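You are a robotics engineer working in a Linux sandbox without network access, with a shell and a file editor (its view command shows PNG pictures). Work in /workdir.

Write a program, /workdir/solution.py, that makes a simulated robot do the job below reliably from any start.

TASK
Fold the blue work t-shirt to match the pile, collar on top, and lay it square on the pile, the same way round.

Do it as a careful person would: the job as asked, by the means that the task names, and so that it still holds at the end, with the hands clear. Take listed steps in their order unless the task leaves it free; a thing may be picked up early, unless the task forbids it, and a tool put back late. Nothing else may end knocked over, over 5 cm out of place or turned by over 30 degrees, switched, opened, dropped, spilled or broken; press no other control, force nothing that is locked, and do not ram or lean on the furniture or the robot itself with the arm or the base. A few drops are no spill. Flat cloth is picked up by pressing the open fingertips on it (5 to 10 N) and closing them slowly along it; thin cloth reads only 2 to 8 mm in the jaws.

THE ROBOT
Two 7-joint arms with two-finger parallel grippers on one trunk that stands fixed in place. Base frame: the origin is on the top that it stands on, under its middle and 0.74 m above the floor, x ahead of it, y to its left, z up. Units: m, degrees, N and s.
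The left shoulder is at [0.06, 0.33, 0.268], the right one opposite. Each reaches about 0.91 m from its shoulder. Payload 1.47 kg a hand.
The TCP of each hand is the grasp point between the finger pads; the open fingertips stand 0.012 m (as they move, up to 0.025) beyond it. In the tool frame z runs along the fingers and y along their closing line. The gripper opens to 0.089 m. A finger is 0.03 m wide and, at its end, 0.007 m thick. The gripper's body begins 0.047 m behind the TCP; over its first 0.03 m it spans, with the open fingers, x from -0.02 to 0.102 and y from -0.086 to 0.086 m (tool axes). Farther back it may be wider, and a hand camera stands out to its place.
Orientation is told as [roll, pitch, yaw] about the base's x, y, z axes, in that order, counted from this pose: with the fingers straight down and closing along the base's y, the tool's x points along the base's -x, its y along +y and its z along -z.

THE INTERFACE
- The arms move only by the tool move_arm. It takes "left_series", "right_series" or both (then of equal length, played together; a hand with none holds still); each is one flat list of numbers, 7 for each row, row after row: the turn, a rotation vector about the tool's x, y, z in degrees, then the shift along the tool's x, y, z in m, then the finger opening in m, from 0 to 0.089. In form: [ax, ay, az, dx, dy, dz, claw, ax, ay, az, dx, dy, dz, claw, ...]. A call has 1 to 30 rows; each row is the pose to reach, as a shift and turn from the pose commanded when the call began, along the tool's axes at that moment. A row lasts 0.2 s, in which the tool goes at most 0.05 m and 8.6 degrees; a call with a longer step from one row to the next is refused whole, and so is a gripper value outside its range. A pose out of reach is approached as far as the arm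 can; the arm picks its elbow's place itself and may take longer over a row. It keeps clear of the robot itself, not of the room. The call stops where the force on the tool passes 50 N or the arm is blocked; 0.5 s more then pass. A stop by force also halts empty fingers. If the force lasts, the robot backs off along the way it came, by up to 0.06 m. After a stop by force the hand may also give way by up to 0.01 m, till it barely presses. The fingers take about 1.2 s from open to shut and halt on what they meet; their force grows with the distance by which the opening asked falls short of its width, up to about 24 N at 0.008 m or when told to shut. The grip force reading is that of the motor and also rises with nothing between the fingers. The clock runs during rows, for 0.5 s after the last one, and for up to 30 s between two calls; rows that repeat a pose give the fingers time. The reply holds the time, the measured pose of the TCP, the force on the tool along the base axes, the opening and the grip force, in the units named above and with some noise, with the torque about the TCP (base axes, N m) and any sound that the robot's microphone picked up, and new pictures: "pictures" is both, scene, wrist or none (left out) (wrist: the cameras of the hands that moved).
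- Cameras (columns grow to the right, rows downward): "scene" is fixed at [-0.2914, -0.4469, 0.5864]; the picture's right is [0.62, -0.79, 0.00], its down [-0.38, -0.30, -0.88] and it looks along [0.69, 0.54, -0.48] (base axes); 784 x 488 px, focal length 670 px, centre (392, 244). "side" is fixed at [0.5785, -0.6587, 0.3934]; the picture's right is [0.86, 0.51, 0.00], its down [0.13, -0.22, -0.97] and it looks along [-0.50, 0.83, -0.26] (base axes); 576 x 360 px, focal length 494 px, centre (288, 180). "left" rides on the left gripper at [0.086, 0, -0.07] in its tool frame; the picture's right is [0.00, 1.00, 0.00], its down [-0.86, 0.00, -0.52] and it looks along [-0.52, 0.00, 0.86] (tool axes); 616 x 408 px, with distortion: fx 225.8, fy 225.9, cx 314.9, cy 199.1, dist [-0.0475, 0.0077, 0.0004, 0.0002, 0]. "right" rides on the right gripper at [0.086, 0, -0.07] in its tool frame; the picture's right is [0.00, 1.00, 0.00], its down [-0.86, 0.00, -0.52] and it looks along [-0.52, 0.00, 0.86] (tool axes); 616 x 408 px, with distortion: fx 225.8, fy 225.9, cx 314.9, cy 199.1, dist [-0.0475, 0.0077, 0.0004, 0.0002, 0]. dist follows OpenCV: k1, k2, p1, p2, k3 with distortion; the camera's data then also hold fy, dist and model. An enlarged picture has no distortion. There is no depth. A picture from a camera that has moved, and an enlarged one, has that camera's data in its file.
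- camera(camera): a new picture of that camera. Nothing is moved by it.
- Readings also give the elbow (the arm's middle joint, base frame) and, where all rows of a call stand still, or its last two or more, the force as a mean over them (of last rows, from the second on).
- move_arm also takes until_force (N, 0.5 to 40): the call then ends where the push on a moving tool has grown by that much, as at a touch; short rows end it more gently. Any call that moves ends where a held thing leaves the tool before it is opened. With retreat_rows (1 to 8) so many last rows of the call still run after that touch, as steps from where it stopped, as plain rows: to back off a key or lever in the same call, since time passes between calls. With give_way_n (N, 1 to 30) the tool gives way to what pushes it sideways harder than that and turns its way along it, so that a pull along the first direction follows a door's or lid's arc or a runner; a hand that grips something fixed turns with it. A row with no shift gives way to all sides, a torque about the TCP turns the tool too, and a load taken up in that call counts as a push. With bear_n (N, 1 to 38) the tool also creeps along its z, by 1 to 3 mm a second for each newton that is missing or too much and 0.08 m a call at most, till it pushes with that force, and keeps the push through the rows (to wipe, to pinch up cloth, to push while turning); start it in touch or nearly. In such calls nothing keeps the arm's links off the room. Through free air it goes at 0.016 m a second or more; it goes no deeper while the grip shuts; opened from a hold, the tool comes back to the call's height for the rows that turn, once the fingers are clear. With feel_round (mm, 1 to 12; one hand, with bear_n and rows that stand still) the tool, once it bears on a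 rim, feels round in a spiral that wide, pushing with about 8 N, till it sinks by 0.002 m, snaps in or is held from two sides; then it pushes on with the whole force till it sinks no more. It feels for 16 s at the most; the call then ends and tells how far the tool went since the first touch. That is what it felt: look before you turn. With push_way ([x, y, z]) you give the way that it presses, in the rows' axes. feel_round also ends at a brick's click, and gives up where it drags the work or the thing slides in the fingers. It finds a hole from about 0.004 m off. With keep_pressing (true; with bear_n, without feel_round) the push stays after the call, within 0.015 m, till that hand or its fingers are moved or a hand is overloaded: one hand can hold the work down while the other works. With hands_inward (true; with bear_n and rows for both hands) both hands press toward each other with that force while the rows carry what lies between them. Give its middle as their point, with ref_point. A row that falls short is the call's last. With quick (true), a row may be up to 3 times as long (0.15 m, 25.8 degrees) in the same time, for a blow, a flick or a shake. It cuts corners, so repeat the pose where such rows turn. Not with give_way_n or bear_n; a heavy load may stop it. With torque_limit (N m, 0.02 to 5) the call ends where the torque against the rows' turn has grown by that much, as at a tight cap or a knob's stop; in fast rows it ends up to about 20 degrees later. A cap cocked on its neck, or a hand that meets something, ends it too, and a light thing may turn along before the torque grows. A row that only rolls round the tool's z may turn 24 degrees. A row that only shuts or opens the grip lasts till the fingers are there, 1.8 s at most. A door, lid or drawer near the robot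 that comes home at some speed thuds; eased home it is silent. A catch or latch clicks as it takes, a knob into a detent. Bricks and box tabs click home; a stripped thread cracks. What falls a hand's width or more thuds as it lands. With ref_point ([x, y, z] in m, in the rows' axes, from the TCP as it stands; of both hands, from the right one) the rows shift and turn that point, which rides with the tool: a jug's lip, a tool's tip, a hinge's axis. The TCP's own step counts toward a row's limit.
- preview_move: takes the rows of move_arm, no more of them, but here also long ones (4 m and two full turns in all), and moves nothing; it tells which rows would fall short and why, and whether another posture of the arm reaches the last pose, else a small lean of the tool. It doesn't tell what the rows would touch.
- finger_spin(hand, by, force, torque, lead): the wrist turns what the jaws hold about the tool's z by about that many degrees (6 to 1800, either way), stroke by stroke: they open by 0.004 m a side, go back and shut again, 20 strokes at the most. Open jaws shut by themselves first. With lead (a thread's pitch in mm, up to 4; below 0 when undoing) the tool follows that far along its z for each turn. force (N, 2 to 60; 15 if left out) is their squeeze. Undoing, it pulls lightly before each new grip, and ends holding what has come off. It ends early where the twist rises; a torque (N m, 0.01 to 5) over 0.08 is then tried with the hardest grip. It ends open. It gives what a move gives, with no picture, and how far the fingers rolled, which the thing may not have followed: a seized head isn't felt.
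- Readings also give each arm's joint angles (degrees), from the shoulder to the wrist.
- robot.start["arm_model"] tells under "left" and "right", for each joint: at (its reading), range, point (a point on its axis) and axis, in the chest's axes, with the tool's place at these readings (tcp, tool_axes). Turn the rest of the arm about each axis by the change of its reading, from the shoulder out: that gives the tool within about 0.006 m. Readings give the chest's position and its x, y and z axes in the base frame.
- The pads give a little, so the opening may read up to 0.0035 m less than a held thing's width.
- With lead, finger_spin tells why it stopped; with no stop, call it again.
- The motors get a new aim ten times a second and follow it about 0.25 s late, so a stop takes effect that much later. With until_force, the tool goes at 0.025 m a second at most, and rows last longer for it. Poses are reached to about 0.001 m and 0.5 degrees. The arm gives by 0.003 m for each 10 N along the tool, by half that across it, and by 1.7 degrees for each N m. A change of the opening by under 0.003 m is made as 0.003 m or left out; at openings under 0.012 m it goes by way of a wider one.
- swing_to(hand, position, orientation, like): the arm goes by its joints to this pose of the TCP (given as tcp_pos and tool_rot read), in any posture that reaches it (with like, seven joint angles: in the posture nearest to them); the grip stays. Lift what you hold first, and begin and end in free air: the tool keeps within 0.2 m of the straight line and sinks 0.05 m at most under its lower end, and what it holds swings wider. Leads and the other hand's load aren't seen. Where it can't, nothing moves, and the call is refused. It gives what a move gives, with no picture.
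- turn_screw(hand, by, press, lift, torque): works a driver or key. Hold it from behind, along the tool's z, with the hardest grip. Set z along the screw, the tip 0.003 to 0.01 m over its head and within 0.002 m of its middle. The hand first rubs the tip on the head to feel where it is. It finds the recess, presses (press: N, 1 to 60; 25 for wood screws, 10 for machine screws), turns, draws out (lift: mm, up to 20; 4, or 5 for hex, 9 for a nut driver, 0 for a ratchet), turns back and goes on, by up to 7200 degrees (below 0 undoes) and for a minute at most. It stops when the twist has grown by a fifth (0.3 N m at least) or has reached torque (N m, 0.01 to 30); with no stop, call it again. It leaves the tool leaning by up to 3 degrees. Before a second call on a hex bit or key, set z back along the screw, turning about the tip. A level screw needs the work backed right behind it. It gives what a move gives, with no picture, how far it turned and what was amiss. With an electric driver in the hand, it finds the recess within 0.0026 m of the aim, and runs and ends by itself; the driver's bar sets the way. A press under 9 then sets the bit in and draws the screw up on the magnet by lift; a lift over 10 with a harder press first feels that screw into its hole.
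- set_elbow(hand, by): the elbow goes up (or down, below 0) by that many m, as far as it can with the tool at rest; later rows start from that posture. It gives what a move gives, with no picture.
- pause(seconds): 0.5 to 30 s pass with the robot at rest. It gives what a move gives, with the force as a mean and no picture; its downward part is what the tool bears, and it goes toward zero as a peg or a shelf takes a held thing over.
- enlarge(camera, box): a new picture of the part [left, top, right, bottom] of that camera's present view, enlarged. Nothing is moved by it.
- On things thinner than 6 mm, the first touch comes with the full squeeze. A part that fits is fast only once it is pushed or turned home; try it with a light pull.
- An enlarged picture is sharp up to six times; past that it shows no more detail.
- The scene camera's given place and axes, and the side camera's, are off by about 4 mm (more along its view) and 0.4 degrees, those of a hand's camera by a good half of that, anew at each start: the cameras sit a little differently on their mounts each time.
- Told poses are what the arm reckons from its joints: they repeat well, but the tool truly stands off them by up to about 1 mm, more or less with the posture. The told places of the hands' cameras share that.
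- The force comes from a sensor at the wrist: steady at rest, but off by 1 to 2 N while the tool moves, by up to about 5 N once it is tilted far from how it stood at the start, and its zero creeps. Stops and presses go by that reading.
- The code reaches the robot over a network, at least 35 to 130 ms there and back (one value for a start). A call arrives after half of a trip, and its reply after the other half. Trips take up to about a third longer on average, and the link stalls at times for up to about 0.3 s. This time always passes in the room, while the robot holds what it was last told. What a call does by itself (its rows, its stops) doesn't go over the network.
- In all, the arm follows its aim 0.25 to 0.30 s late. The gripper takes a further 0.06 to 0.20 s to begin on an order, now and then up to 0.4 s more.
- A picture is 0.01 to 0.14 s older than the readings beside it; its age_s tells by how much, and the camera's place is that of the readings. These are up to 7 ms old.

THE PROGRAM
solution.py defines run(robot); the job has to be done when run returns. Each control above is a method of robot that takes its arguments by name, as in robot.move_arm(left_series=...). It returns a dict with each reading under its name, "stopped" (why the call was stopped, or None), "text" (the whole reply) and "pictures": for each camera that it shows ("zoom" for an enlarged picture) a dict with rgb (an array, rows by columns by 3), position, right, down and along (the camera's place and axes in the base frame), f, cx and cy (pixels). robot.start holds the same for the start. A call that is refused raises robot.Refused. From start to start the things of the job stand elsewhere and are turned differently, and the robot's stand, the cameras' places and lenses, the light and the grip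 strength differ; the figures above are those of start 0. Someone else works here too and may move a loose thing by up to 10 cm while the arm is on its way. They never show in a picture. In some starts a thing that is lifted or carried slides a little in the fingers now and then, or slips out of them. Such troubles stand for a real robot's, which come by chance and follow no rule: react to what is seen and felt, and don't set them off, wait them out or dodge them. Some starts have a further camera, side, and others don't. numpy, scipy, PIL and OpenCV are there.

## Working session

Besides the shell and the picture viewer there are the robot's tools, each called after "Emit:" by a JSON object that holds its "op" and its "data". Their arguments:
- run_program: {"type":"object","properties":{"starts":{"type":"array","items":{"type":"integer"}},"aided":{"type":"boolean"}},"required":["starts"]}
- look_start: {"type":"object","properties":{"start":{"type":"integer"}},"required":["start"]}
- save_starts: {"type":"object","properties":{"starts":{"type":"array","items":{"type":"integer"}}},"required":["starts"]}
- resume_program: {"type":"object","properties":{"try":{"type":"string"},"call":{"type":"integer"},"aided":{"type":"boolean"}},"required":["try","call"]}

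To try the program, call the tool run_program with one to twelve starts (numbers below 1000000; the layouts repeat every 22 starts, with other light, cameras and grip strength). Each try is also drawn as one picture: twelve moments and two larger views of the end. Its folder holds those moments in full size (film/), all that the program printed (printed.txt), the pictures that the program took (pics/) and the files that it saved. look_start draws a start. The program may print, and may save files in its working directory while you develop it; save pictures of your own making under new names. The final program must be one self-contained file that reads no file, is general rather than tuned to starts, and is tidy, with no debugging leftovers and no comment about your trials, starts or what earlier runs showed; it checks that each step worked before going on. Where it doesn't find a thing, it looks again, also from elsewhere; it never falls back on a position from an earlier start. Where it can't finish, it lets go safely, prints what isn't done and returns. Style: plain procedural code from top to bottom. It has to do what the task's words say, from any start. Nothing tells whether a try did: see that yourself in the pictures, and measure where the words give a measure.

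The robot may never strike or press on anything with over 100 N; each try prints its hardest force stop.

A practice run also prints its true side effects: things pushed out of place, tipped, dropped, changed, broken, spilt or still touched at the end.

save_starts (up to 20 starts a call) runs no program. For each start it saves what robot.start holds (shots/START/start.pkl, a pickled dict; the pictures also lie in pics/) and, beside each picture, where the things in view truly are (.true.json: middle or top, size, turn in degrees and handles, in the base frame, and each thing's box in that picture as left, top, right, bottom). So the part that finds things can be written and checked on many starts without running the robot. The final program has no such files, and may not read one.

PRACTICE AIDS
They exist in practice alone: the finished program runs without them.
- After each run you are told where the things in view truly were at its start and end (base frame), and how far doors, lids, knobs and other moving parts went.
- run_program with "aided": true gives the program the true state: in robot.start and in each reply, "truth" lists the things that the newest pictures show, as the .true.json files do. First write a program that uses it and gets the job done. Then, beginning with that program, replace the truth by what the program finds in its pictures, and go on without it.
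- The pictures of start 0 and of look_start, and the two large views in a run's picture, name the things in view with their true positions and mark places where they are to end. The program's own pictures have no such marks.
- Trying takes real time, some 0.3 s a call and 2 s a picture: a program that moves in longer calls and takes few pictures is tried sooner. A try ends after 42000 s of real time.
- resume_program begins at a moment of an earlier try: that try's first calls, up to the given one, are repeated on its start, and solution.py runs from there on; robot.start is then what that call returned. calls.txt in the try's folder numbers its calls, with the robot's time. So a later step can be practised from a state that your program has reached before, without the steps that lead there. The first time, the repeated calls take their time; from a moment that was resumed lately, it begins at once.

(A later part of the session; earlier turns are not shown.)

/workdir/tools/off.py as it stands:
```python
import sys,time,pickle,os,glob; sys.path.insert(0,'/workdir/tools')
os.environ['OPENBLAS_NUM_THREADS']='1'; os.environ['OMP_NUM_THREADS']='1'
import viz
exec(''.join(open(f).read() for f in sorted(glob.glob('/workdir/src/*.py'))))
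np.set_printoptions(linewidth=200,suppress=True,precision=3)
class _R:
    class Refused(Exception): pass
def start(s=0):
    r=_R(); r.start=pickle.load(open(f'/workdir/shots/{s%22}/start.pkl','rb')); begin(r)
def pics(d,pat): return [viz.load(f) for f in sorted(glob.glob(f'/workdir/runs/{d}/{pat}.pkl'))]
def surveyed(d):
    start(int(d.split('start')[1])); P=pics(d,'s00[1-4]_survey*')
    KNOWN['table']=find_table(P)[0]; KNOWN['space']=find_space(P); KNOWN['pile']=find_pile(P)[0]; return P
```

```bash
cd /workdir && python3 tools/hangs.py '036_start113,036_start118,036_start120,036_start116' 'lay_on_pile_z' 440 4 .3 && cat tools/strips.py | head -30; ls runs/036_start118/film runs/036_start118/pics | head -70 | tr '\n' ' '
```

```text
# strips in the lettering's frame: half widths, pinches; picture in view/b.jpg
exec(open('/workdir/tools/off.py').read())
ims=[]; A=np.array([-.39,-.33,-.22,-.112,0,.1,.16]); print('stations',A)
for d in sorted(sum([glob.glob('runs/'+a) for a in sys.argv[1].split(',')],[])):
    fs=sorted(glob.glob(d+'/s*lay_on_pile_*T.pkl')); pr=[(f,g) for f,g in zip(fs,fs[1:]) if 'leftT' in f and 'rightT' in g]
    if not pr: continue
    P=list(map(viz.load,pr[0])); KNOWN.update(P[0]['known']); c=find_shirt(P,.008); F=find_print(P,depth_in(c)>.02,.012)
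    if F is None: continue
    L=open(d+'/log.txt').read(); num=lambda s:np.array(re.findall(r'-?\d+\.?\d*',s),float)
    m=re.search(r'== lay_on_pile.*?pinched([^\n]*)',L,re.S); v=num(m.group(1)) if m else np.zeros(8); pin=to_frame(F,v[:6].reshape(2,3))
    h=num((['0 '*6]+re.findall(r'  at ([^\n]*?) err',L[:L.index('== lay_on_pile')]))[-1]).reshape(2,3); held=np.sign(to_frame(F,h)[:,1].mean())
    for sg in (1,-1):
        e=[sg*to_frame(F,edge_along(c,from_frame(F,(a,0)),F[2]+90*sg))[1] for a in A]; k=np.argmax(sg*pin[:,1])
        print(d[5:].replace('start','') if sg>0 else ' '*6,'held' if sg==held else 'laid',np.int32(np.round(np.array(e)*1000)),'pinch %3d w %.1f'%(1000*sg*pin[k,1],v[6+k]),'THIN' if 0<v[6+k]<5.2 else '')
    res=.002; U=from_frame(F,np.stack(np.meshgrid(np.arange(.29,-.47,-res),np.arange(.2,-.2,-res),indexing='ij'),-1))
    im=np.dstack([blend(P,[seen_at(p,p['rgb'][...,k]*1.,U,.008) for p in P],U) for k in range(3)]); im=np.uint8(np.clip(255*(im/255)**.8,0,255)).copy()
    px=lambda q:np.int32((np.array([.29,.2])-q)/res)[::-1]
    for t in P[0]['truth'] or P[1]['truth'] or []:
        if t['name'].startswith('blue'):
            for k,Q in enumerate(t['own_corners']+[t['neck']]): q=px(to_frame(F,Q)); cv2.circle(im,q,2,(255,0,0),-1); cv2.putText(im,'0123N'[k],q+[3,0],0,.4,(255,0,0),1)
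    for q,w in zip(pin,v[6:]): cv2.circle(im,px(q),4,(255,255,0) if w<5.2 else (0,255,0),1)
    for q in to_frame(F,h): cv2.drawMarker(im,px(q),(255,255,255),0,7)
    ims.append(viz.label(im,d[5:].replace('_start',' ')))
viz.tile(ims,8,'view/b.jpg')
runs/036_start118/film: 00_0s.png 01_22s.png 02_56s.png 03_71s.png 04_108s.png 05_127s.png 06_144s.png 07_190s.png 08_214s.png 09_281s.png 10_296s.png 11_319s.png  runs/036_start118/pics: 000_left.json 000_left.png 000_right.json 000_right.png 000_scene.json 000_scene.png 000_side.json 000_side.png 004_left.json 004_left.png 005_right.json 005_right.png 008_left.json 008_left.png 009_right.json 009_right.png 014_right.json 014_right.png 017_left.json 017_left.png 018_right.json 018_right.png 025_left.json 025_left.png 026_right.json 026_right.png 034_scene.json 034_scene.png 035_side.json 035_side.png 037_scene.json 037_scene.png 038_side.json 038_side.png 046_left.json 046_left.png 047_right.json 047_right.png 054_left.json 054_left.png 055_right.json 055_right.png 063_scene.json 063_scene.png 064_side.json 064_side.png 074_left.json 074_left.png 075_right.json 075_right.png 081_left.json 081_left.png 082_right.json 082_right.png 089_scene.json 
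```

View /workdir/view/c.jpg

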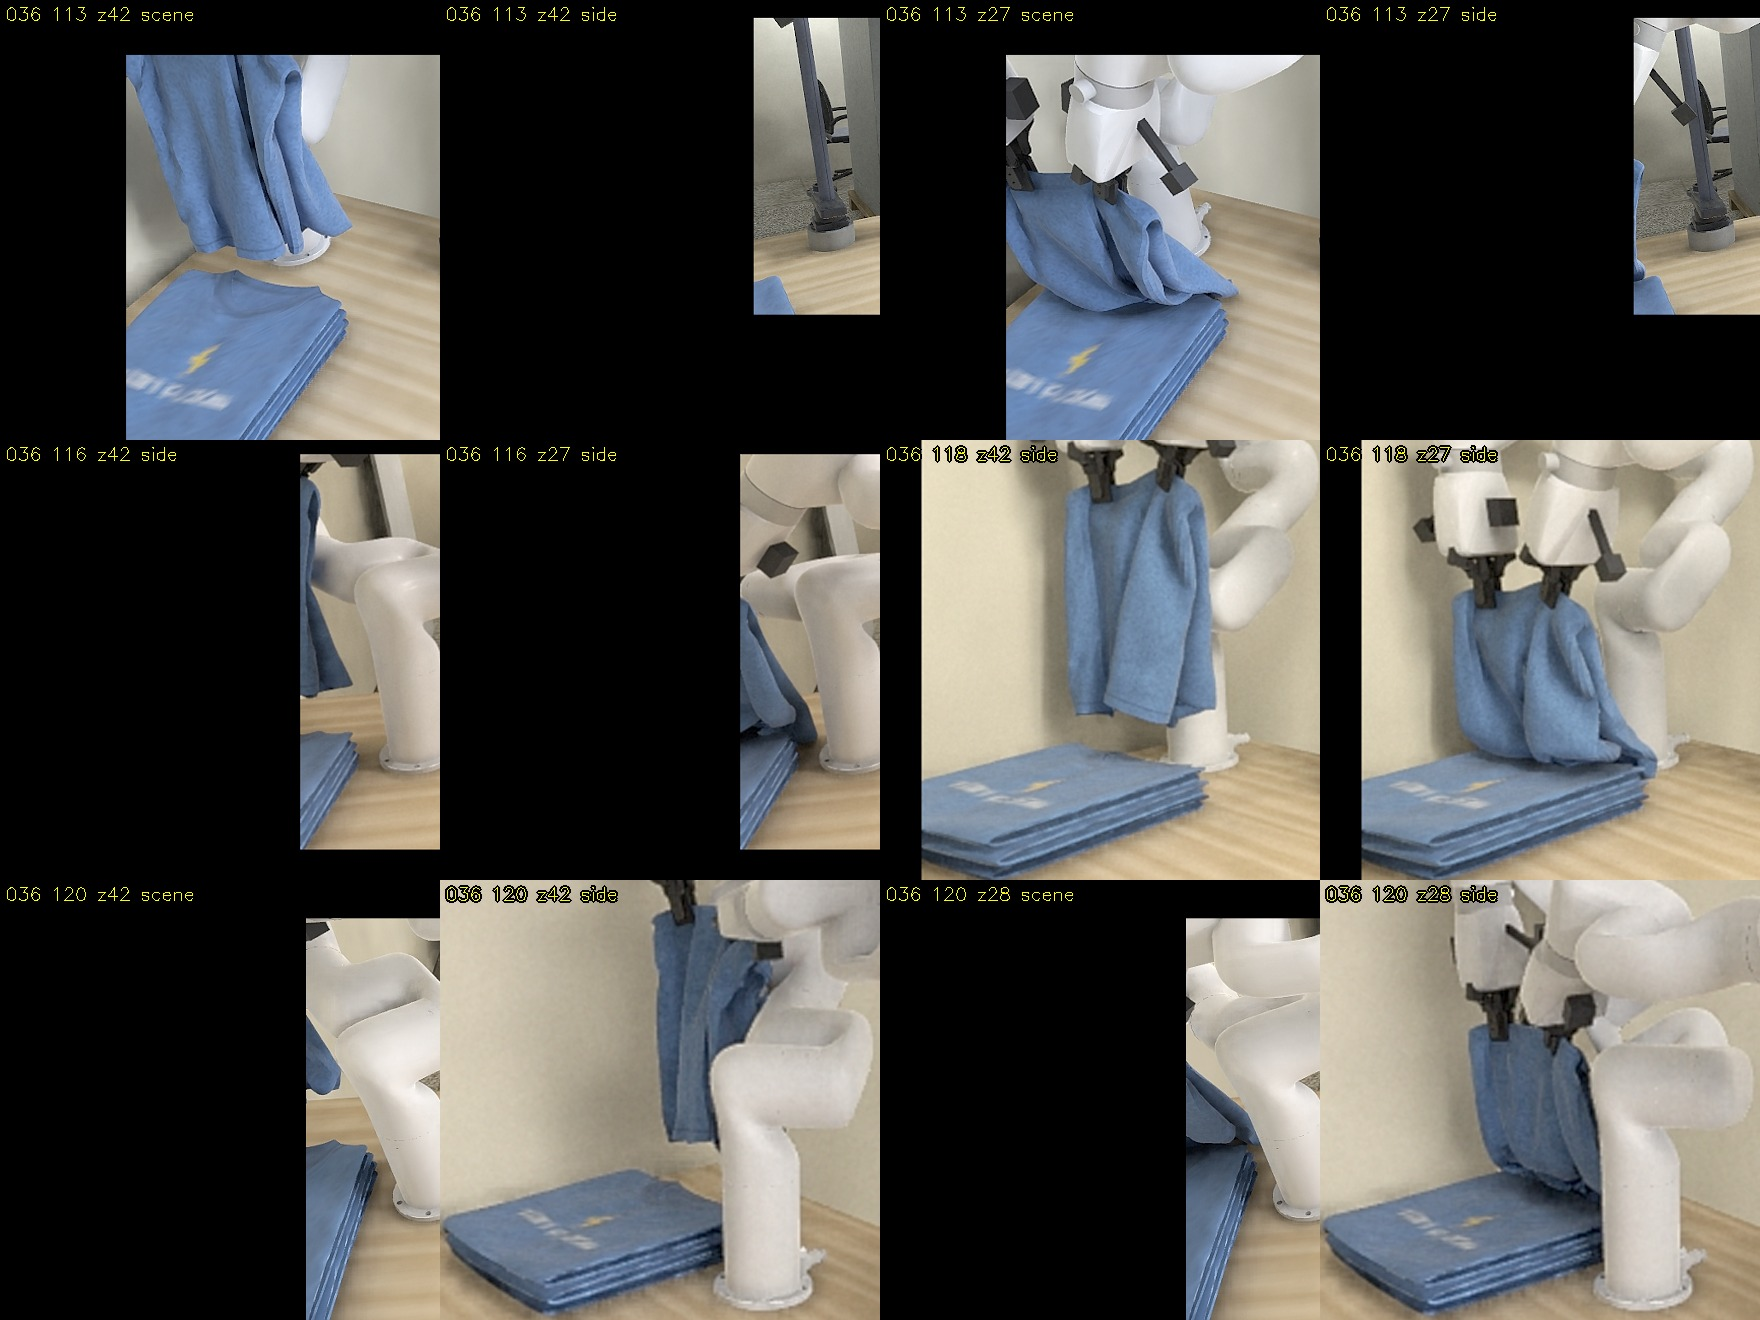

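```bash
cd /workdir && cat dev/x_cup.py; cat tools/cupn.py tools/mids.py tools/lands.py | cut -c1-260
```

```text
_lay_down = lay_down
def lay_down(plan, pace=0.04):
    if DEV["step"] != "lay_on_pile": return _lay_down(plan, pace)
    pile = KNOWN["pile"]; near = pile_side(); far = 1 - near; way = heading(pile[2])
    base = np.concatenate([plan["aims"][leg] for leg in ("apart", "apart", "lay", "away")])
    line = base[:, 0, :3] - base[:, 1, :3]; across = line[0] / np.linalg.norm(line[0])
    want = np.linalg.norm(np.subtract(*[held_point(*arm_chain(i, plan["lay"][:1, i])[2:])[0] for i in (0, 1)]))
    base[:, :, :3] -= (line @ across - want)[:, None, None] * [across / 2, -across / 2]
    signs = -np.sign(to_frame(pile, base[0])[:, 1]); cams = DEV["cams"]
    touch = to_frame(pile, base[2])[:, 0].mean(); sh = to_frame(pile, KNOWN["shoulders"][far]); ns = to_frame(pile, KNOWN["shoulders"][near])
    most = min(.19 if abs(ns[1]) < .2 else .215, max(touch, sh[0] + np.sqrt(max(.905 ** 2 - (abs(sh[1] - to_frame(pile, base[2, far])[1])) ** 2, 0))))
    def look(tag, cs):
        DEV["cams"] = cs; snap(tag); DEV["cams"] = []
    DEV["cams"] = []; home = readings("joint angles")
    V = [dict(cup=-22), dict(), dict(far=1), dict(swing=1), dict(cup=-22, swing=1), dict(cup=-22, lean=20), dict(cup=-22, lean=-20), dict(cup=-22, dip=.015), dict(cup=-22, far=1)]
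    for n, v in enumerate(V):
        aims = base.copy(); guess = np.concatenate([[readings("joint angles"), home], plan["lay"], plan["away"]]); k = 0
        high = np.interp(aims[:, :, 2].min(1) - PILE_HEIGHT, (.1, .27), (0, 1)); late = np.interp(aims[:, :, 2].min(1) - PILE_HEIGHT, (.03, .1), (0, 1))
        aims[:, :, 3] += v.get("cup", 0) * np.outer(high, signs)
        if "far" in v:
            aims[1:6, :, :2] += np.outer([most - touch] * 2 + [most - touch + .03, most - touch + .02, .015], way)[:, None]
        if "lean" in v:
            z = arm_chain(near, plan["down"][-1:, near])[3][0, :, 2]; f = heading(plan["aims"]["down"][-1][near, 3]); inward = np.sign(f @ (plan["aims"]["down"][-1][far] - plan["aims"]["down"][-1][near])[:2])
            aims[:, near, 4] = np.degrees(np.arctan2(z[:2] @ f, -z[2])) + inward * v["lean"] * late; aims[:, near, 8] = 8
        if "dip" in v: aims[:, near, 2] += v["dip"] * late
        if "swing" in v:
            aims[1:3, :, :2] += (.15 - touch) * way
            aims[2, :, 2] -= .018
            pump = np.repeat(aims[1:2], 5, 0); pump[:, :, :2] -= np.outer([.017, .045, .045, .017, 0], way)[:, None]
            aims = np.insert(aims, 2, pump, 0); guess = np.insert(guess, 2, [home] * 5, 0); k = 5
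        cost, run = solve(aims, guess, 25, np.arange(len(aims))[:, None] > 0)
        clash = crowding(as_followed(run), 0); T = [arm_chain(i, run[:, i]) for i in (0, 1)]
        outs = [np.degrees(np.arctan2(T[i][3][[1, 6 + k], :2, 2] @ heading(pile[2] + 90) * signs[i], -T[i][3][[1, 6 + k], 2, 2])).round() for i in (near, far)]
        short = shortfall(run[1:7 + k])
        log(" CUP", n, v, "cost %.0f clash %.1f short %.3f" % (cost, clash, short), "twist", [round(wrapped(bearing(T[i][3][2 + k, :2, 1]) - bearing(aimed_axes(base[2, i])[:2, 1])) * signs[i]) for i in (near, far)],
            "touch", to_frame(pile, np.array([held_point(*T[i][2:])[2 + k] for i in (near, far)]))[:, 0], "out", *outs)
        if clash > 1 or short > .004: continue
        follow(run[1:2], .02); call("pause", seconds=.7); look("c%dhang" % n, [HANDS[near]])
        t = KNOWN["reply"]["time"]; rows = len(rows_through(run[2:7 + k], .049 if k else pace, 8.2)["left_series"]) / 7
        follow(run[2:7 + k], .049 if k else pace); log(" CUP rows", rows, "took %.1f" % (KNOWN["reply"]["time"] - t)); look("c%dlaid" % n, list(HANDS))
        if n == len(V) - 1: plan.update(lay=run[7 + k:-1], away=run[-1:])
        else: follow(np.concatenate([run[2 + k:6 + k][::-1], run[1:2]]), .035)
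    DEV["cams"] = cams
    _lay_down(plan, pace)
# truth at each in-hand landing
exec(open('/workdir/tools/off.py').read())
for d in sorted(sum([glob.glob('runs/'+p) for p in sys.argv[1].split(',')],[])):
    print(d); seen=set(); line=''
    for f in sorted(glob.glob(d+'/s*_c[0-9]*.pkl')):
        p=pickle.load(open(f,'rb')); F=p['known']['pile']; tag=f.split('_')[-2]
        for t in p['truth'] or []:
            if t['name'].startswith('blue') and tag not in seen:
                seen.add(tag); g=lambda q:np.round(to_frame(F,np.array(q))*1000).astype(int)
                C=sorted(sorted(map(g,t['corners']),key=lambda c:-c[0])[:2],key=lambda c:-c[1]); Y=[g(c)[1] for c in t['corners']]
                if 'hang' in tag: line=f"  {tag[:2]} hang N {g(t['neck'])} C {g(t['centre'])[1]} y {max(Y)} {min(Y)}".ljust(44)
                else: print(line,'| N',g(t['neck']),'C',g(t['centre'])[1],'sh',*C,'w',C[0][1]-C[1][1],'mid',(C[0][1]+C[1][1])//2,'hem',g(t['own_corners'][0]),g(t['own_corners'][1]))
exec(open('/workdir/tools/off.py').read())
num=lambda s:np.array(re.findall(r'-?\d+\.?\d*',s),float)
rows=pickle.load(open('/tmp/rows.pk','rb')); X=[]; names=[]
for (name,n),(_,f) in zip(rows[::2],rows[1::2]):
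    if name<'025': continue
    d='runs/'+name.replace('_','_start'); L=open(d+'/log.txt').read()
    if '== check_pile' not in L: continue
    L=L[L.rindex('== lay_on_pile'):L.index('== check_pile')]; p=pickle.load(open(sorted(glob.glob(d+'/s*check_pile*'))[0],'rb')); F=p['known']['pile']; t=[t for t in p['truth'] if t['name'].startswith('blue')][0]
    a,b=L.split(' taut '); hang=num(re.findall(r'  at ([^\n]*?) err',a)[-1]).reshape(2,3); end=num(re.findall(r'  at ([^\n]*?) err',b)[-2]).reshape(2,3)
    o=np.argsort(-to_frame(F,hang)[:,1]); hang,end=hang[o],end[o]; C=1000*to_frame(F,np.array(t['corners'])); C=C[np.argsort(C[:,0])]
    X.append([C[2:,1].mean(),np.ptp(C[2:,1]),C[:2,1].mean(),np.ptp(C[:2,1]),1000*(hang[0,2]-hang[1,2]),n[19]-n[18],f[19]-f[18],2*n[0]-1,1000*to_frame(F,end)[:,1].mean(),1000*to_frame(F,hang)[:,1].mean(),n[6]+f[6],n[3]+f[3],1000*to_frame(F,t['neck'])[0],C[:2,0]
    print(name.ljust(8),'ABCDDBACDBABBDDbbCBBDB'[int(name[4:])%22],np.int32(np.round(X[-1])))
X=np.array(X); N='mid width cmid cwidth dz dn df held yend yhang psum wsum'.split(); print(N)
for y,cs in (0,[4,5,6,7,9]),(0,[4,5,7,9]),(0,[7,9]),(0,[7,5,9]),(1,[5,6,10,11]),(1,[5,10]),(2,[7,8]):
    A=np.c_[X[:,cs],np.ones(len(X))]; c=np.linalg.lstsq(A,X[:,y],rcond=None)[0]; r=X[:,y]-A@c; s=np.sqrt((r**2).sum()/(len(X)-len(c)))
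    print(N[y],'sd %.1f -> %.1f'%(X[:,y].std(),s),*['%s %.2f±%.2f'%z for z in zip([N[k] for k in cs]+['1'],c,s*np.sqrt(np.diag(np.linalg.inv(A.T@A))))])
# truth of corners and neck in the frames that P1..P3 aimed at
exec(open('/workdir/tools/off.py').read())
R={}
for d in sorted(sum([glob.glob('runs/'+a) for a in sys.argv[1].split(',')],[])):
    L=open(d+'/log.txt').read()
    for step,nxt in (('open_hem','lay_flat'),('lay_flat','fold_sides'),('fold_sides','lay_on_pile')):
        m=re.search('== '+step+r'.*?plans [^\n]*\[([^\]]*)\]\n',L,re.S); fs=sorted(glob.glob(f'{d}/s*_{nxt}_*T.pkl'))
        T=[t for f in fs[:3] for t in pickle.load(open(f,'rb'))['truth'] or [] if t['name'].startswith('blue')]
        if not m or not T: continue
        F=np.array(m.group(1).split(),float); t=T[0]; g=lambda q:'%4d%5d%4d'%tuple(np.r_[to_frame(F,np.array(q)),q[2]]*1000)
        R.setdefault(step,[]).append(d[5:].replace('start','').ljust(7)+' | '.join(map(g,t['own_corners']+[t['neck']]))+(' '+' '.join(g(q)[:9] for q in t['corners']) if step=='fold_sides' else ''))
for k in R:
    if len(sys.argv)<3 or sys.argv[2] in k: print(k,'hem0 hem1 cuff2 cuff3 neck',*R[k],sep='\n')
```

```bash
cd /workdir && python3 tools/cupn.py '031*,032*' | cut -c1-112
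```

```text
runs/031_start34
  c0 hang N [217  17] C 7 y 122 -125         | N [192  15] C -3 sh [194 123] [ 197 -127] w 250 mid -2 hem [165  
  c1 hang N [216  17] C 9 y 153 -129         | N [194   8] C -1 sh [200 127] [ 192 -134] w 261 mid -4 hem [179 1
  c2 hang N [223  16] C 10 y 145 -115        | N [194   1] C -1 sh [196 140] [ 191 -139] w 279 mid 0 hem [182  9
  c3 hang N [206   8] C 4 y 145 -132         | N [192   5] C -2 sh [193 135] [ 193 -139] w 274 mid -2 hem [187  
  c4 hang N [193   9] C 5 y 125 -129         | N [189 -11] C -5 sh [196 131] [ 193 -134] w 265 mid -2 hem [193  
  c5 hang N [203   4] C 5 y 140 -131         | N [191   4] C -2 sh [193 139] [ 191 -136] w 275 mid 1 hem [190  9
runs/031_start36
  c0 hang N [200  14] C 19 y 170 -133        | N [197   7] C 12 sh [160 171] [ 206 -123] w 294 mid 24 hem [140 1
  c1 hang N [194   7] C 18 y 161 -114        | N [197   0] C 14 sh [176 168] [ 200 -119] w 287 mid 24 hem [137 1
  c2 hang N [199  26] C 25 y 193 -130        | N [197  22] C 17 sh [135 172] [ 210 -108] w 280 mid 32 hem [ 84 1
  c3 hang N [194  17] C 18 y 161 -117        | N [197  17] C 16 sh [161 184] [ 202 -113] w 297 mid 35 hem [130 1
  c4 hang N [205   4] C 17 y 173 -126        | N [195   7] C 12 sh [166 172] [ 201 -120] w 292 mid 26 hem [128 1
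  c5 hang N [187   4] C 18 y 163 -116        | N [196   6] C 17 sh [165 182] [ 207 -111] w 293 mid 35 hem [140 1
runs/031_start41
  c0 hang N [167  20] C 16 y 134 -114        | N [191  11] C 3 sh [182 113] [ 195 -109] w 222 mid 2 hem [159  94
  c1 hang N [207  27] C 22 y 146 -114        | N [192   7] C 5 sh [197 111] [ 194 -114] w 225 mid -2 hem [160 11
  c2 hang N [217  25] C 18 y 131 -118        | N [192  13] C 7 sh [189 123] [ 197 -111] w 234 mid 6 hem [160 117
  c3 hang N [204  23] C 21 y 142 -118        | N [191  17] C 7 sh [180 121] [ 204 -100] w 221 mid 10 hem [167 10
  c4 hang N [193  18] C 17 y 132 -118        | N [186  21] C 2 sh [192 100] [ 197 -102] w 202 mid -1 hem [169  8
  c5 hang N [201  24] C 23 y 148 -121        | N [189  10] C 4 sh [182 118] [ 193 -113] w 231 mid 2 hem [169 102
runs/031_start42
  c0 hang N [206  -8] C 11 y 129 -131        | N [192 -14] C 8 sh [191 113] [ 193 -128] w 241 mid -8 hem [147  7
  c1 hang N [215  -8] C 17 y 146 -116        | N [192 -16] C 14 sh [197 115] [209 -88] w 203 mid 13 hem [151 100
  c2 hang N [217   7] C 20 y 159 -115        | N [195   3] C 8 sh [183 135] [ 198 -117] w 252 mid 9 hem [145 102
  c3 hang N [202   4] C 18 y 150 -116        | N [196 -16] C 12 sh [198 113] [ 180 -106] w 219 mid 3 hem [149 10
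  c4 hang N [215  -5] C 15 y 138 -114        | N [195 -14] C 6 sh [192 115] [ 197 -115] w 230 mid 0 hem [155  84
  c5 hang N [206  -1] C 16 y 146 -116        | N [196 -12] C 14 sh [195 118] [ 181 -112] w 230 mid 3 hem [151 10
runs/031_start74
  c0 hang N [202  28] C 22 y 162 -103        | N [199  13] C 14 sh [205 132] [ 191 -116] w 248 mid 8 hem [158 10
  c1 hang N [205  15] C 20 y 158 -109        | N [197   6] C 18 sh [190 149] [ 188 -110] w 259 mid 19 hem [169 1
  c2 hang N [212  16] C 21 y 179 -123        | N [198  12] C 12 sh [169 156] [ 189 -117] w 273 mid 19 hem [159 1
  c3 hang N [192  16] C 19 y 159 -110        | N [197   3] C 15 sh [180 157] [ 183 -113] w 270 mid 22 hem [168 1
  c4 hang N [210   5] C 16 y 168 -121        | N [196   7] C 15 sh [175 153] [ 181 -121] w 274 mid 16 hem [161 1
  c5 hang N [193  13] C 19 y 161 -112        | N [197   6] C 17 sh [174 160] [ 187 -111] w 271 mid 24 hem [166 1
runs/031_start76
  c0 hang N [221   0] C -8 y 133 -123        | N [202   0] C -12 sh [197 109] [ 186 -143] w 252 mid -17 hem [133
  c1 hang N [191  -7] C -9 y 123 -145        | N [199  -7] C -11 sh [205 122] [ 182 -156] w 278 mid -17 hem [154
  c2 hang N [217   5] C -6 y 126 -141        | N [199  -8] C -8 sh [203 124] [ 186 -148] w 272 mid -12 hem [147 
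  c3 hang N [184  -1] C -7 y 129 -150        | N [198  -5] C -9 sh [200 133] [ 192 -143] w 276 mid -5 hem [157  
  c4 hang N [195   6] C -7 y 131 -149        | N [201   5] C -9 sh [200 124] [ 189 -135] w 259 mid -6 hem [146  
  c5 hang N [177   0] C -6 y 129 -148        | N [197  -3] C -9 sh [204 136] [ 195 -142] w 278 mid -3 hem [159  
runs/032_start115
  c0 hang N [185  20] C 1 y 142 -145         | N [185  22] C 1 sh [139 150] [ 180 -114] w 264 mid 18 hem [117  8
  c1 hang N [180  22] C 3 y 144 -139         | N [183  20] C 2 sh [149 151] [ 178 -118] w 269 mid 16 hem [128  8
  c2 hang N [199  17] C 0 y 140 -141         | N [196   4] C -1 sh [174 150] [ 203 -113] w 263 mid 18 hem [159  
  c3 hang N [190  20] C 1 y 148 -140         | N [195  10] C 0 sh [163 145] [ 201 -109] w 254 mid 18 hem [149  8
  c4 hang N [208  27] C 0 y 145 -146         | N [194  14] C -1 sh [156 146] [ 190 -122] w 268 mid 12 hem [152  
  c5 hang N [208  20] C -7 y 136 -149        | N [203   0] C -20 sh [200  50] [ 200 -114] w 164 mid -32 hem [131
  c6 hang N [197  25] C -3 y 143 -148        | N [181  16] C -2 sh [137 137] [ 176 -122] w 259 mid 7 hem [109  6
  c7 hang N [214  50] C 5 y 146 -148         | N [176  36] C 2 sh [121 142] [ 182 -103] w 245 mid 19 hem [100  7
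  c8 hang N [216  23] C -6 y 130 -146        | N [195   2] C -9 sh [171 135] [ 190 -135] w 270 mid 0 hem [161  5
runs/032_start134
  c0 hang N [194   0] C 14 y 125 -118        | N [199   2] C 1 sh [197 118] [ 201 -116] w 234 mid 1 hem [139  69
  c1 hang N [215   6] C 20 y 138 -111        | N [200   4] C 2 sh [203 125] [ 205 -112] w 237 mid 6 hem [139  76
  c2 hang N [285  16] C 22 y 134 -101        | N [194  -5] C 4 sh [204 129] [ 204 -121] w 250 mid 4 hem [172  74
  c3 hang N [191   2] C 15 y 132 -114        | N [192  -8] C 0 sh [199 122] [ 201 -120] w 242 mid 1 hem [165  57
  c4 hang N [201  11] C 15 y 142 -112        | N [195  -2] C 1 sh [196 128] [ 200 -117] w 245 mid 5 hem [165  63
  c5 hang N [221   6] C 7 y 110 -111         | N [191 -11] C -4 sh [209 102] [ 201 -113] w 215 mid -6 hem [143  
  c7 hang N [188  40] C 20 y 127 -111        | N [187  28] C 4 sh [188 134] [ 195 -103] w 237 mid 15 hem [126  4
  c8 hang N [243   5] C 9 y 129 -112         | N [193  -5] C -1 sh [201 131] [ 204 -119] w 250 mid 6 hem [165  4
runs/032_start62
  c0 hang N [197  19] C 14 y 125 -103        | N [190  11] C 5 sh [198 126] [ 204 -109] w 235 mid 8 hem [165  69
  c1 hang N [181  11] C 10 y 126 -107        | N [178  15] C 1 sh [210  94] [ 190 -110] w 204 mid -8 hem [155  4
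  c2 hang N [219   8] C 8 y 131 -94          | N [196  15] C 0 sh [203 110] [ 203 -120] w 230 mid -5 hem [185  4
  c3 hang N [152  12] C 9 y 130 -105         | N [186  14] C -1 sh [208  96] [ 210 -103] w 199 mid -4 hem [182  
  c4 hang N [157  24] C 13 y 129 -104        | N [194  14] C 5 sh [198 133] [ 205 -109] w 242 mid 12 hem [181  6
  c5 hang N [162   1] C 3 y 131 -102         | N [165  13] C -3 sh [201 102] [201 -93] w 195 mid 4 hem [140  29]
  c6 hang N [186  26] C 17 y 133 -97         | N [189  31] C 17 sh [181 145] [202 -95] w 240 mid 25 hem [150  77
  c7 hang N [169  26] C 20 y 123 -99         | N [172  19] C 9 sh [190 127] [201 -84] w 211 mid 21 hem [140  46]
  c8 hang N [227   7] C 11 y 122 -92         | N [194   9] C 1 sh [190 134] [ 208 -111] w 245 mid 11 hem [185  4
runs/032_start89
  c0 hang N [227  11] C 9 y 121 -100         | N [196   3] C -1 sh [193 119] [ 188 -118] w 237 mid 0 hem [162  4
  c1 hang N [231  13] C 7 y 125 -119         | N [206   3] C -6 sh [198  88] [ 194 -113] w 201 mid -13 hem [159 
  c2 hang N [269  18] C 5 y 122 -117         | N [205   6] C -6 sh [196  83] [ 206 -106] w 189 mid -12 hem [159 
  c3 hang N [203  20] C 4 y 121 -120         | N [208  -7] C -10 sh [198  86] [ 197 -123] w 209 mid -19 hem [171
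  c4 hang N [191  13] C 8 y 128 -112         | N [197  -3] C -2 sh [188 127] [ 196 -126] w 253 mid 0 hem [182  6
  c5 hang N [241  29] C 0 y 121 -101         | N [211   0] C -12 sh [202  71] [ 195 -114] w 185 mid -22 hem [121
  c6 hang N [207  23] C 13 y 143 -98         | N [195  16] C 11 sh [168 148] [ 191 -107] w 255 mid 20 hem [160  
  c7 hang N [254  33] C 15 y 122 -119        | N [201  21] C 1 sh [168 137] [ 189 -110] w 247 mid 13 hem [163  6
  c8 hang N [274  18] C 9 y 124 -97          | N [202   0] C -5 sh [193 123] [ 189 -133] w 256 mid -5 hem [189  
runs/032_start91
  c1 hang N [192  33] C 22 y 154 -124        | N [198   9] C 17 sh [182 160] [215 -93] w 253 mid 33 hem [148 119
  c2 hang N [201  21] C 22 y 162 -126        | N [195  10] C 15 sh [194 164] [ 205 -124] w 288 mid 20 hem [170 1
  c3 hang N [150  12] C 19 y 155 -126        | N [198   6] C 10 sh [196 156] [ 202 -128] w 284 mid 14 hem [181 1
runs/032_start94
  c0 hang N [165  11] C 0 y 112 -128         | N [182  10] C -8 sh [206 100] [ 200 -133] w 233 mid -17 hem [181 
  c1 hang N [199  18] C -3 y 119 -131        | N [163  -4] C -9 sh [206  87] [ 190 -126] w 213 mid -20 hem [166 
  c2 hang N [243  19] C -3 y 121 -129        | N [212  10] C -7 sh [200 121] [ 192 -148] w 269 mid -14 hem [193 
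  c3 hang N [176  24] C -3 y 120 -133        | N [202  -3] C -9 sh [205 101] [ 189 -133] w 234 mid -16 hem [185 
  c4 hang N [191  12] C -1 y 112 -128        | N [206   2] C -7 sh [207 101] [ 189 -143] w 244 mid -21 hem [188 
  c5 hang N [216  -6] C -2 y 111 -127        | N [201 -22] C -11 sh [205  97] [ 169 -146] w 243 mid -25 hem [181
  c7 hang N [237  -6] C 3 y 108 -128         | N [201 -16] C -2 sh [195 104] [ 184 -119] w 223 mid -8 hem [150  
  c8 hang N [280 -13] C -5 y 112 -128        | N [202   9] C -8 sh [197 123] [ 176 -160] w 283 mid -19 hem [190 
```

```bash
cd /workdir && cat tools/p4plan.py | cut -c1-420; time python3 tools/p4plan.py 1 036/113 036/118 036/128 036/111 036/122 036/129
```

```text
exec(open('tools/replan.py').read())
def show(p,detail=True):
  run=np.concatenate([p[k] for k in p['aims']]); aims=np.concatenate(list(p['aims'].values()))
  F=faults(run,aims,1)**2; top=sorted([(F[:,j].sum(),NAMES[j],F[:,j].argmax()) for j in range(F.shape[1])])[::-1][:7]
  print(' cost',round(p['cost']),realinfo(run),' '.join('%s@%d:%.1f'%(n,k,v) for v,n,k in top if v>.3))
  if detail:
    for i in (0,1):
      _,_,tp,T=arm_chain(i,run[:,i]); I=lambda a:' '.join('%3d'%x for x in np.round(a))
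      o=heading(bearing(aims[:,i,:2]-aims[:,1-i,:2])); print('   out  ',I(np.degrees(np.arctan2(-(T[:,:2,2]*o).sum(1),-T[:,2,2]))),'\n   twist',I(wrapped(bearing(T[:,:2,1])-bearing(aimed_axes(aims[:,i])[:,:2,1]))),'\n   roll ',I(np.degrees(np.arcsin(T[:,2,1]))),'\n   err  ',I(1000*np.linalg.norm(held_point(tp,T)-aims[:,i,:3],axis=1)))
      print('   z.way',I(100*T[:,:2,2]@heading(p['hem'])))
    print(run[[2,-2]].round().reshape(2,14))
if sys.argv[0].endswith('p4plan.py'):
 for s in sys.argv[2:]:
  P=replan(s.replace('/','_start'),'lay_on_pile'); print(s,KNOWN['pile'],[round(q['cost']) for q in P])
  for p in P[:int(sys.argv[1])]: show(p)
036/113 [   0.362   -0.245 -175.36 ] [19, 30, 33, 42]
 cost 19 dq 2 hard 0.0 0.046 0.059 body 0.061 arms 0.013 Llean@2:5.1 Rlean@2:2.9 Rlevel@12:1.1 Llean@2:0.7 Rlean@2:0.5 Llean@2:0.3
   out     7   2  -1   6  13  10  13  18  23  28  27  26  24  24  26  26  25  25  24  27 
   twist   0   0   0   1   1   1   0  -1  -1   0   0   0   0   0   0   0   0   0   0   0 
   roll    0   0   0  -3   4   7   2  -2  -2   0   0   0   0  -1   0  -1   0   0   0   4 
   err     4   0   0   2   0   1   0   0   0   0   0   0   0   0   0   0   0   0   0   1
   z.way  11   3  -2   8  23  21  16   8   3 -12 -10 -11 -11  -8  -4  -1   0   0   0   6
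   out    13  15  18  24  18  16  10   4   5   0  -1  -1   0   1   0   1   0  -1  -4  -5 
   twist   0   0   0  -1  -1   1   1   1   2   0   0   0   0   0   0   0   0   0   1   0 
   roll   -2   0   0 -12 -17  -8   0   4   0   6   7  11  11   2   0   0   0   0  -2  -7 
   err     1   0   0   1   1   1   0   1   1   0   0   0   0   0   0   0   0   0   0   1
   z.way -20 -24 -28 -29 -12 -12 -11  -9  -2 -12 -12 -20 -20  -4  -1   0   0   0   3  12
[[  0. -20.   9. 174.   7.  27. 164.  41.  69.  28.  47. -10.  72.  76.]
 [ 22.  36.  26.  98.   3.  31. 134.  -3.   6.   8. 131.  -7.  41.  95.]]
036/118 [   0.353   -0.26  -172.914] [19, 23, 26, 28]
 cost 19 dq 2 hard 0.0 0.047 0.056 body 0.056 arms 0.013 Llean@2:4.8 Rlean@2:2.8 Rlevel@12:1.0 Llean@2:0.7 Rlean@2:0.4 Lreg@12:0.4 Llean@2:0.3
   out     8   2   0   8  14  15  16  20  25  29  27  26  24  24  25  25  25  25  24  27 
   twist   0   0   0   1   0   1   0  -1   0   0   0   0   0   0   0   0   0   0   0   0 
   roll    0   0   0  -4   0   6   2  -1  -1   0   0   0   0   0   0  -1   0   0   0   4 
   err     4   0   0   2   1   1   0   0   0   0   0   0   0   0   0   0   0   0   0   1
   z.way  12   4  -1   9  20  25  18  10   5 -12 -11 -11 -10  -7  -4  -1   0   0   0   7
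   out    13  14  17  23  16  14   8   3   4   1   2   3   3   1   1   1   1   0   0  -1 
   twist   0   0   0  -1  -1   1   1   1   2   0   0   0   0   0   0   0   0   0   0   0 
   roll   -2   0   0 -11 -17  -8   0   4   0   7   7  11  11   2   0   0   0   0   0  -5 
   err     1   0   0   2   1   1   0   1   1   0   0   0   0   0   0   0   0   0   0   1
   z.way -18 -22 -26 -26  -8  -7  -8  -9  -1 -12 -13 -20 -20  -4  -1   0   0   0  -1   9
[[ -0. -20.  15. 174.  11.  27. 164.  38.  64.  29.  57. -10.  68.  76.]
 [ 19.  36.  31. 100.  -5.  29. 143.  -3.   7.   5. 130.  -0.  44.  86.]]
036/128 [   0.575   -0.441 -142.358] [21, 30, 42, 44]
 cost 21 dq 5 hard 0.0 0.047 0.221 body 0.057 arms 0.018 Llean@9:4.0 Ltip@9:2.2 Llean@9:1.2 Rtip@9:0.8 Rreg@11:0.5 Llevel@7:0.5 Rtip@9:0.4
   out    42  45  45  41  30  29  32  38  52  82  77  73  60  50  46  45  45  46  46  50 
   twist   0   0   0   0   0  -1  -1  -2  -7   4   2   0   1   0   0   0   0   0   0   1 
   roll    2   0   0   0   9  14  16  20  20   5   0   0   0   0   0   0   0   0  -1  -1 
   err     1   0   0   1   1   1   1   2   1   8   1   1   0   0   0   0   0   0   0   2
   z.way  67  70  70  66  47  32  19   2 -11 -32 -34 -35 -31 -19  -7  -1   0   1   1   2
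   out     8  11  13  13   7  11  17  16   8  -1  -3  -1   2   2  -1  -1  -1  -1  -2  -4 
   twist   0   0   0   0   0   0   0   0   1  -1   0   0  -1   0   0   0   0   0   0   0 
   roll   -2   0   0  -2  -5  -2   2   5   3   1   1   0   0   0   0   0   0   0  -1  -5 
   err     1   0   0   0   0   0   0   0   0   6   1   1   0   0   0   0   0   0   0   1
   z.way -14 -18 -23 -22 -11 -15 -23 -20  -9  -2   1   0  -2  -2   0   1   0   1   1   8
[[ 92.  26.  -8. 122. -39.  63. 147.  60.  23. -10. 119.  10.  50.   9.]
 [ 39.  67.  14.  54. -15.  14.  -1.  16.  54. -38.  66.  31.  68.  32.]]
036/111 [   0.593   -0.428 -142.705] [15, 22, 28, 28]
 cost 15 dq 4 hard 0.0 0.037 0.225 body 0.059 arms 0.018 Llean@9:3.0 Llean@9:1.0 Ltip@9:0.3 Ltwist@9:0.3
   out    44  45  43  36  33  31  32  39  51  79  72  68  57  48  44  43  44  44  45  48 
   twist   1   0   0   0  -1   0  -1  -2  -6   5   2   1   1   0   0   0   0   0   0   0 
   roll    2   0   0  -1   6  10  12  16  16   2   0  -1  -1   0   0   0   0   0   0  -1 
   err     1   0   0   1   0   0   1   1   1   3   0   0   0   0   0   0   0   0   0   2
   z.way  70  70  68  59  53  38  25   9  -7 -30 -32 -34 -30 -19  -8  -2   0   0   1   1
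   out     7  10  12   8   4   8  14  14   8   1  -1   1   3   3   0   0   0  -1  -2  -4 
   twist   0   0   0   0   0   0   0   0   1  -1   0   0  -1   0   0   0   0   0   0   0 
   roll   -1   0   0  -2  -6  -3  -1   1   1   1   1   1   0   1   0   0   0   0   0  -4 
   err     1   0   0   0   1   0   0   0   0   2   0   0   0   0   0   0   0   0   0   1
   z.way -11 -17 -20 -14  -6  -9 -17 -13  -5  -3  -1  -2  -3  -2   0   1   0   0   1   7
[[ 95.  25. -12. 124. -37.  60. 145.  50.  23.   1. 120.   4.  48.  13.]
 [ 37.  70.  14.  49. -10.  18.  -7.  11.  56. -30.  58.  25.  70.  38.]]
036/122 [   0.562   -0.434 -142.079] [14, 18, 26, 27]
 cost 14 dq 2 hard 0.0 0.058 0.218 body 0.053 arms 0.018 Llean@9:2.6 Llean@9:0.9 Llevel@8:0.4 Rreg@10:0.4 Ltwist@8:0.4
   out    45  45  44  40  32  28  27  34  47  77  70  66  56  47  43  43  43  44  44  48 
   twist   1   0   0   0  -1  -1  -1  -2  -6   3   1   0   1   0   0   0   0   0   0   0 
   roll    2   0   0  -1   6  11  15  21  23   2   0   0   0   0   0   0   0   0   0  -1 
   err     1   0   0   1   0   0   1   2   2   2   0   0   0   0   0   0   0   0   0   1
   z.way  70  70  69  64  51  34  16  -2 -17 -32 -33 -34 -30 -19  -7  -2   0   0   1   1
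   out     7  10  12  10   6  10  18  19  12   3   1   3   4   3   0   0   0   0  -1  -2 
   twist   0   0   0   0   0   0   0   0   2  -1   0   0  -1   0   0   0   0   0   0   0 
   roll   -1   0   0  -2  -5  -3   0   2   2   1   1   1   0   0   0   0   0   0   0  -4 
   err     1   0   0   0   1   0   0   0   0   1   0   0   0   0   0   0   0   0   0   1
   z.way -12 -18 -21 -16  -8 -14 -23 -18  -8  -5  -2  -4  -3  -2   0   0   0   0   0   7
[[ 91.  25.  -7. 123. -39.  63. 148.  55.  23.  -4. 120.   6.  49.  12.]
 [ 40.  63.  11.  60. -10.  13.  -2.  15.  50. -34.  70.  27.  67.  33.]]
036/129 [   0.565   -0.41  -131.134] [36, 41, 58, 63]
 cost 36 dq 5 hard 0.0 0.137 0.071 body 0.037 arms 0.016 Rtwist@9:5.3 Llean@9:3.9 Rlean@10:2.8 Rtwist@10:2.3 Rlevel@11:2.2 Ltip@9:1.8 Llean@9:1.1
   out    48  46  48  52  50  49  49  53  63  81  76  73  59  48  44  44  44  44  43  48 
   twist  -1   0   0   1   2   1   1  -1  -7  -2  -1  -1   0   0   0  -1   0   0   0   0 
   roll   -3   0   0   2  -2   1   5   6  10  -3   0   0   0   0   0   1   0   0  -1   0 
   err     1   0   0   1   1   1   2   1   2   7   1   1   0   0   0   0   0   0   0   1
   z.way -74 -72 -74 -79 -76 -70 -60 -48 -41 -40 -39 -38 -32 -20  -9  -3  -1   0   1  -1
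   out    11   9   5   4  12   3 -11 -11 -10 -15 -19 -17 -19 -18  -7  -3  -1  -1  -2  -5 
   twist   1   0   0   2   2   1   1   0   0 -17 -17 -16 -13  -1   0   0   0   0   0   0 
   roll   -2   0   0   1   6  11   5  -1  -6 -14 -15 -15 -12  -3   1   1   0   0   1   4 
   err     4   0   0   2   1   1   2   1   1   4   1   1   0   0   0   0   0   0   0   1
   z.way  19  15   9   6  21  12  -8 -12 -15 -21 -21 -23 -15   3   3   2   1   1   1   6
[[  39.   28.  -17.  123.   56.   69. -153.  -32.  -36.   94.  153.   65.   38.  -38.]
 [  60.   53.  -16.   79.   22.    7.   -6.   -1.   42.   -0.   77.   -1.   60. -139.]]
real	3m59.615s
user	3m55.396s
sys	0m0.398s
```

```bash
cd /workdir && python3 tools/strips.py '036*'
```

```text
stations [-0.39  -0.33  -0.22  -0.112  0.     0.1    0.16 ]
036_110 held [ 98 112 118 121 122 125 123] pinch  48 w 7.1 
       laid [161 157 148 136 133 130 124] pinch  77 w 7.1 
036_111 laid [144 129 140 140 134 134 132] pinch  63 w 8.4 
       held [141 126 129 130 134 136 138] pinch  41 w 8.4 
036_113 held [112 119 121 125 132 142 145] pinch  57 w 7.9 
       laid [148 143 136 132 124 116 112] pinch  61 w 7.3 
036_116 held [121 133 139 140 136 139 132] pinch  63 w 6.8 
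       laid [123 137 128 129 133 136 133] pinch  62 w 6.8 
036_117 held [124 119 132 134 134 139 140] pinch  61 w 7.1 
       laid [ 77 144 135 131 125 124 121] pinch  63 w 6.8 
036_118 held [119 123 122 121 123 130 132] pinch  53 w 6.4 
       laid [153 136 135 133 129 124 120] pinch  65 w 7.2 
036_120 held [133 134 131 129 124 122 117] pinch  62 w 7.1 
       laid [134 135 130 124 129 134 130] pinch  44 w 7.1 
036_122 held [144 145 138 130 130 134 135] pinch  64 w 6.7 
       laid [112 119 128 126 124 121 120] pinch  40 w 7.2 
036_125 held [116 115 116 117 116  84 111] pinch  90 w 6.7 
       laid [154 153 146 141 132 123 132] pinch 121 w 3.2 THIN
036_127 laid [148 141 139 137 129 130 129] pinch  64 w 6.8 
       held [132 131 127 127 127 127 125] pinch  63 w 6.4 
036_128 held [126 133 131 126 126 133 134] pinch  57 w 8.3 
       laid [146 143 141 136 133 129 128] pinch  49 w 6.7 
036_129 held [143 145 135 129 127 131 131] pinch  65 w 6.4 
       laid [111 114 118 122 125 127 128] pinch  39 w 7.1 
```

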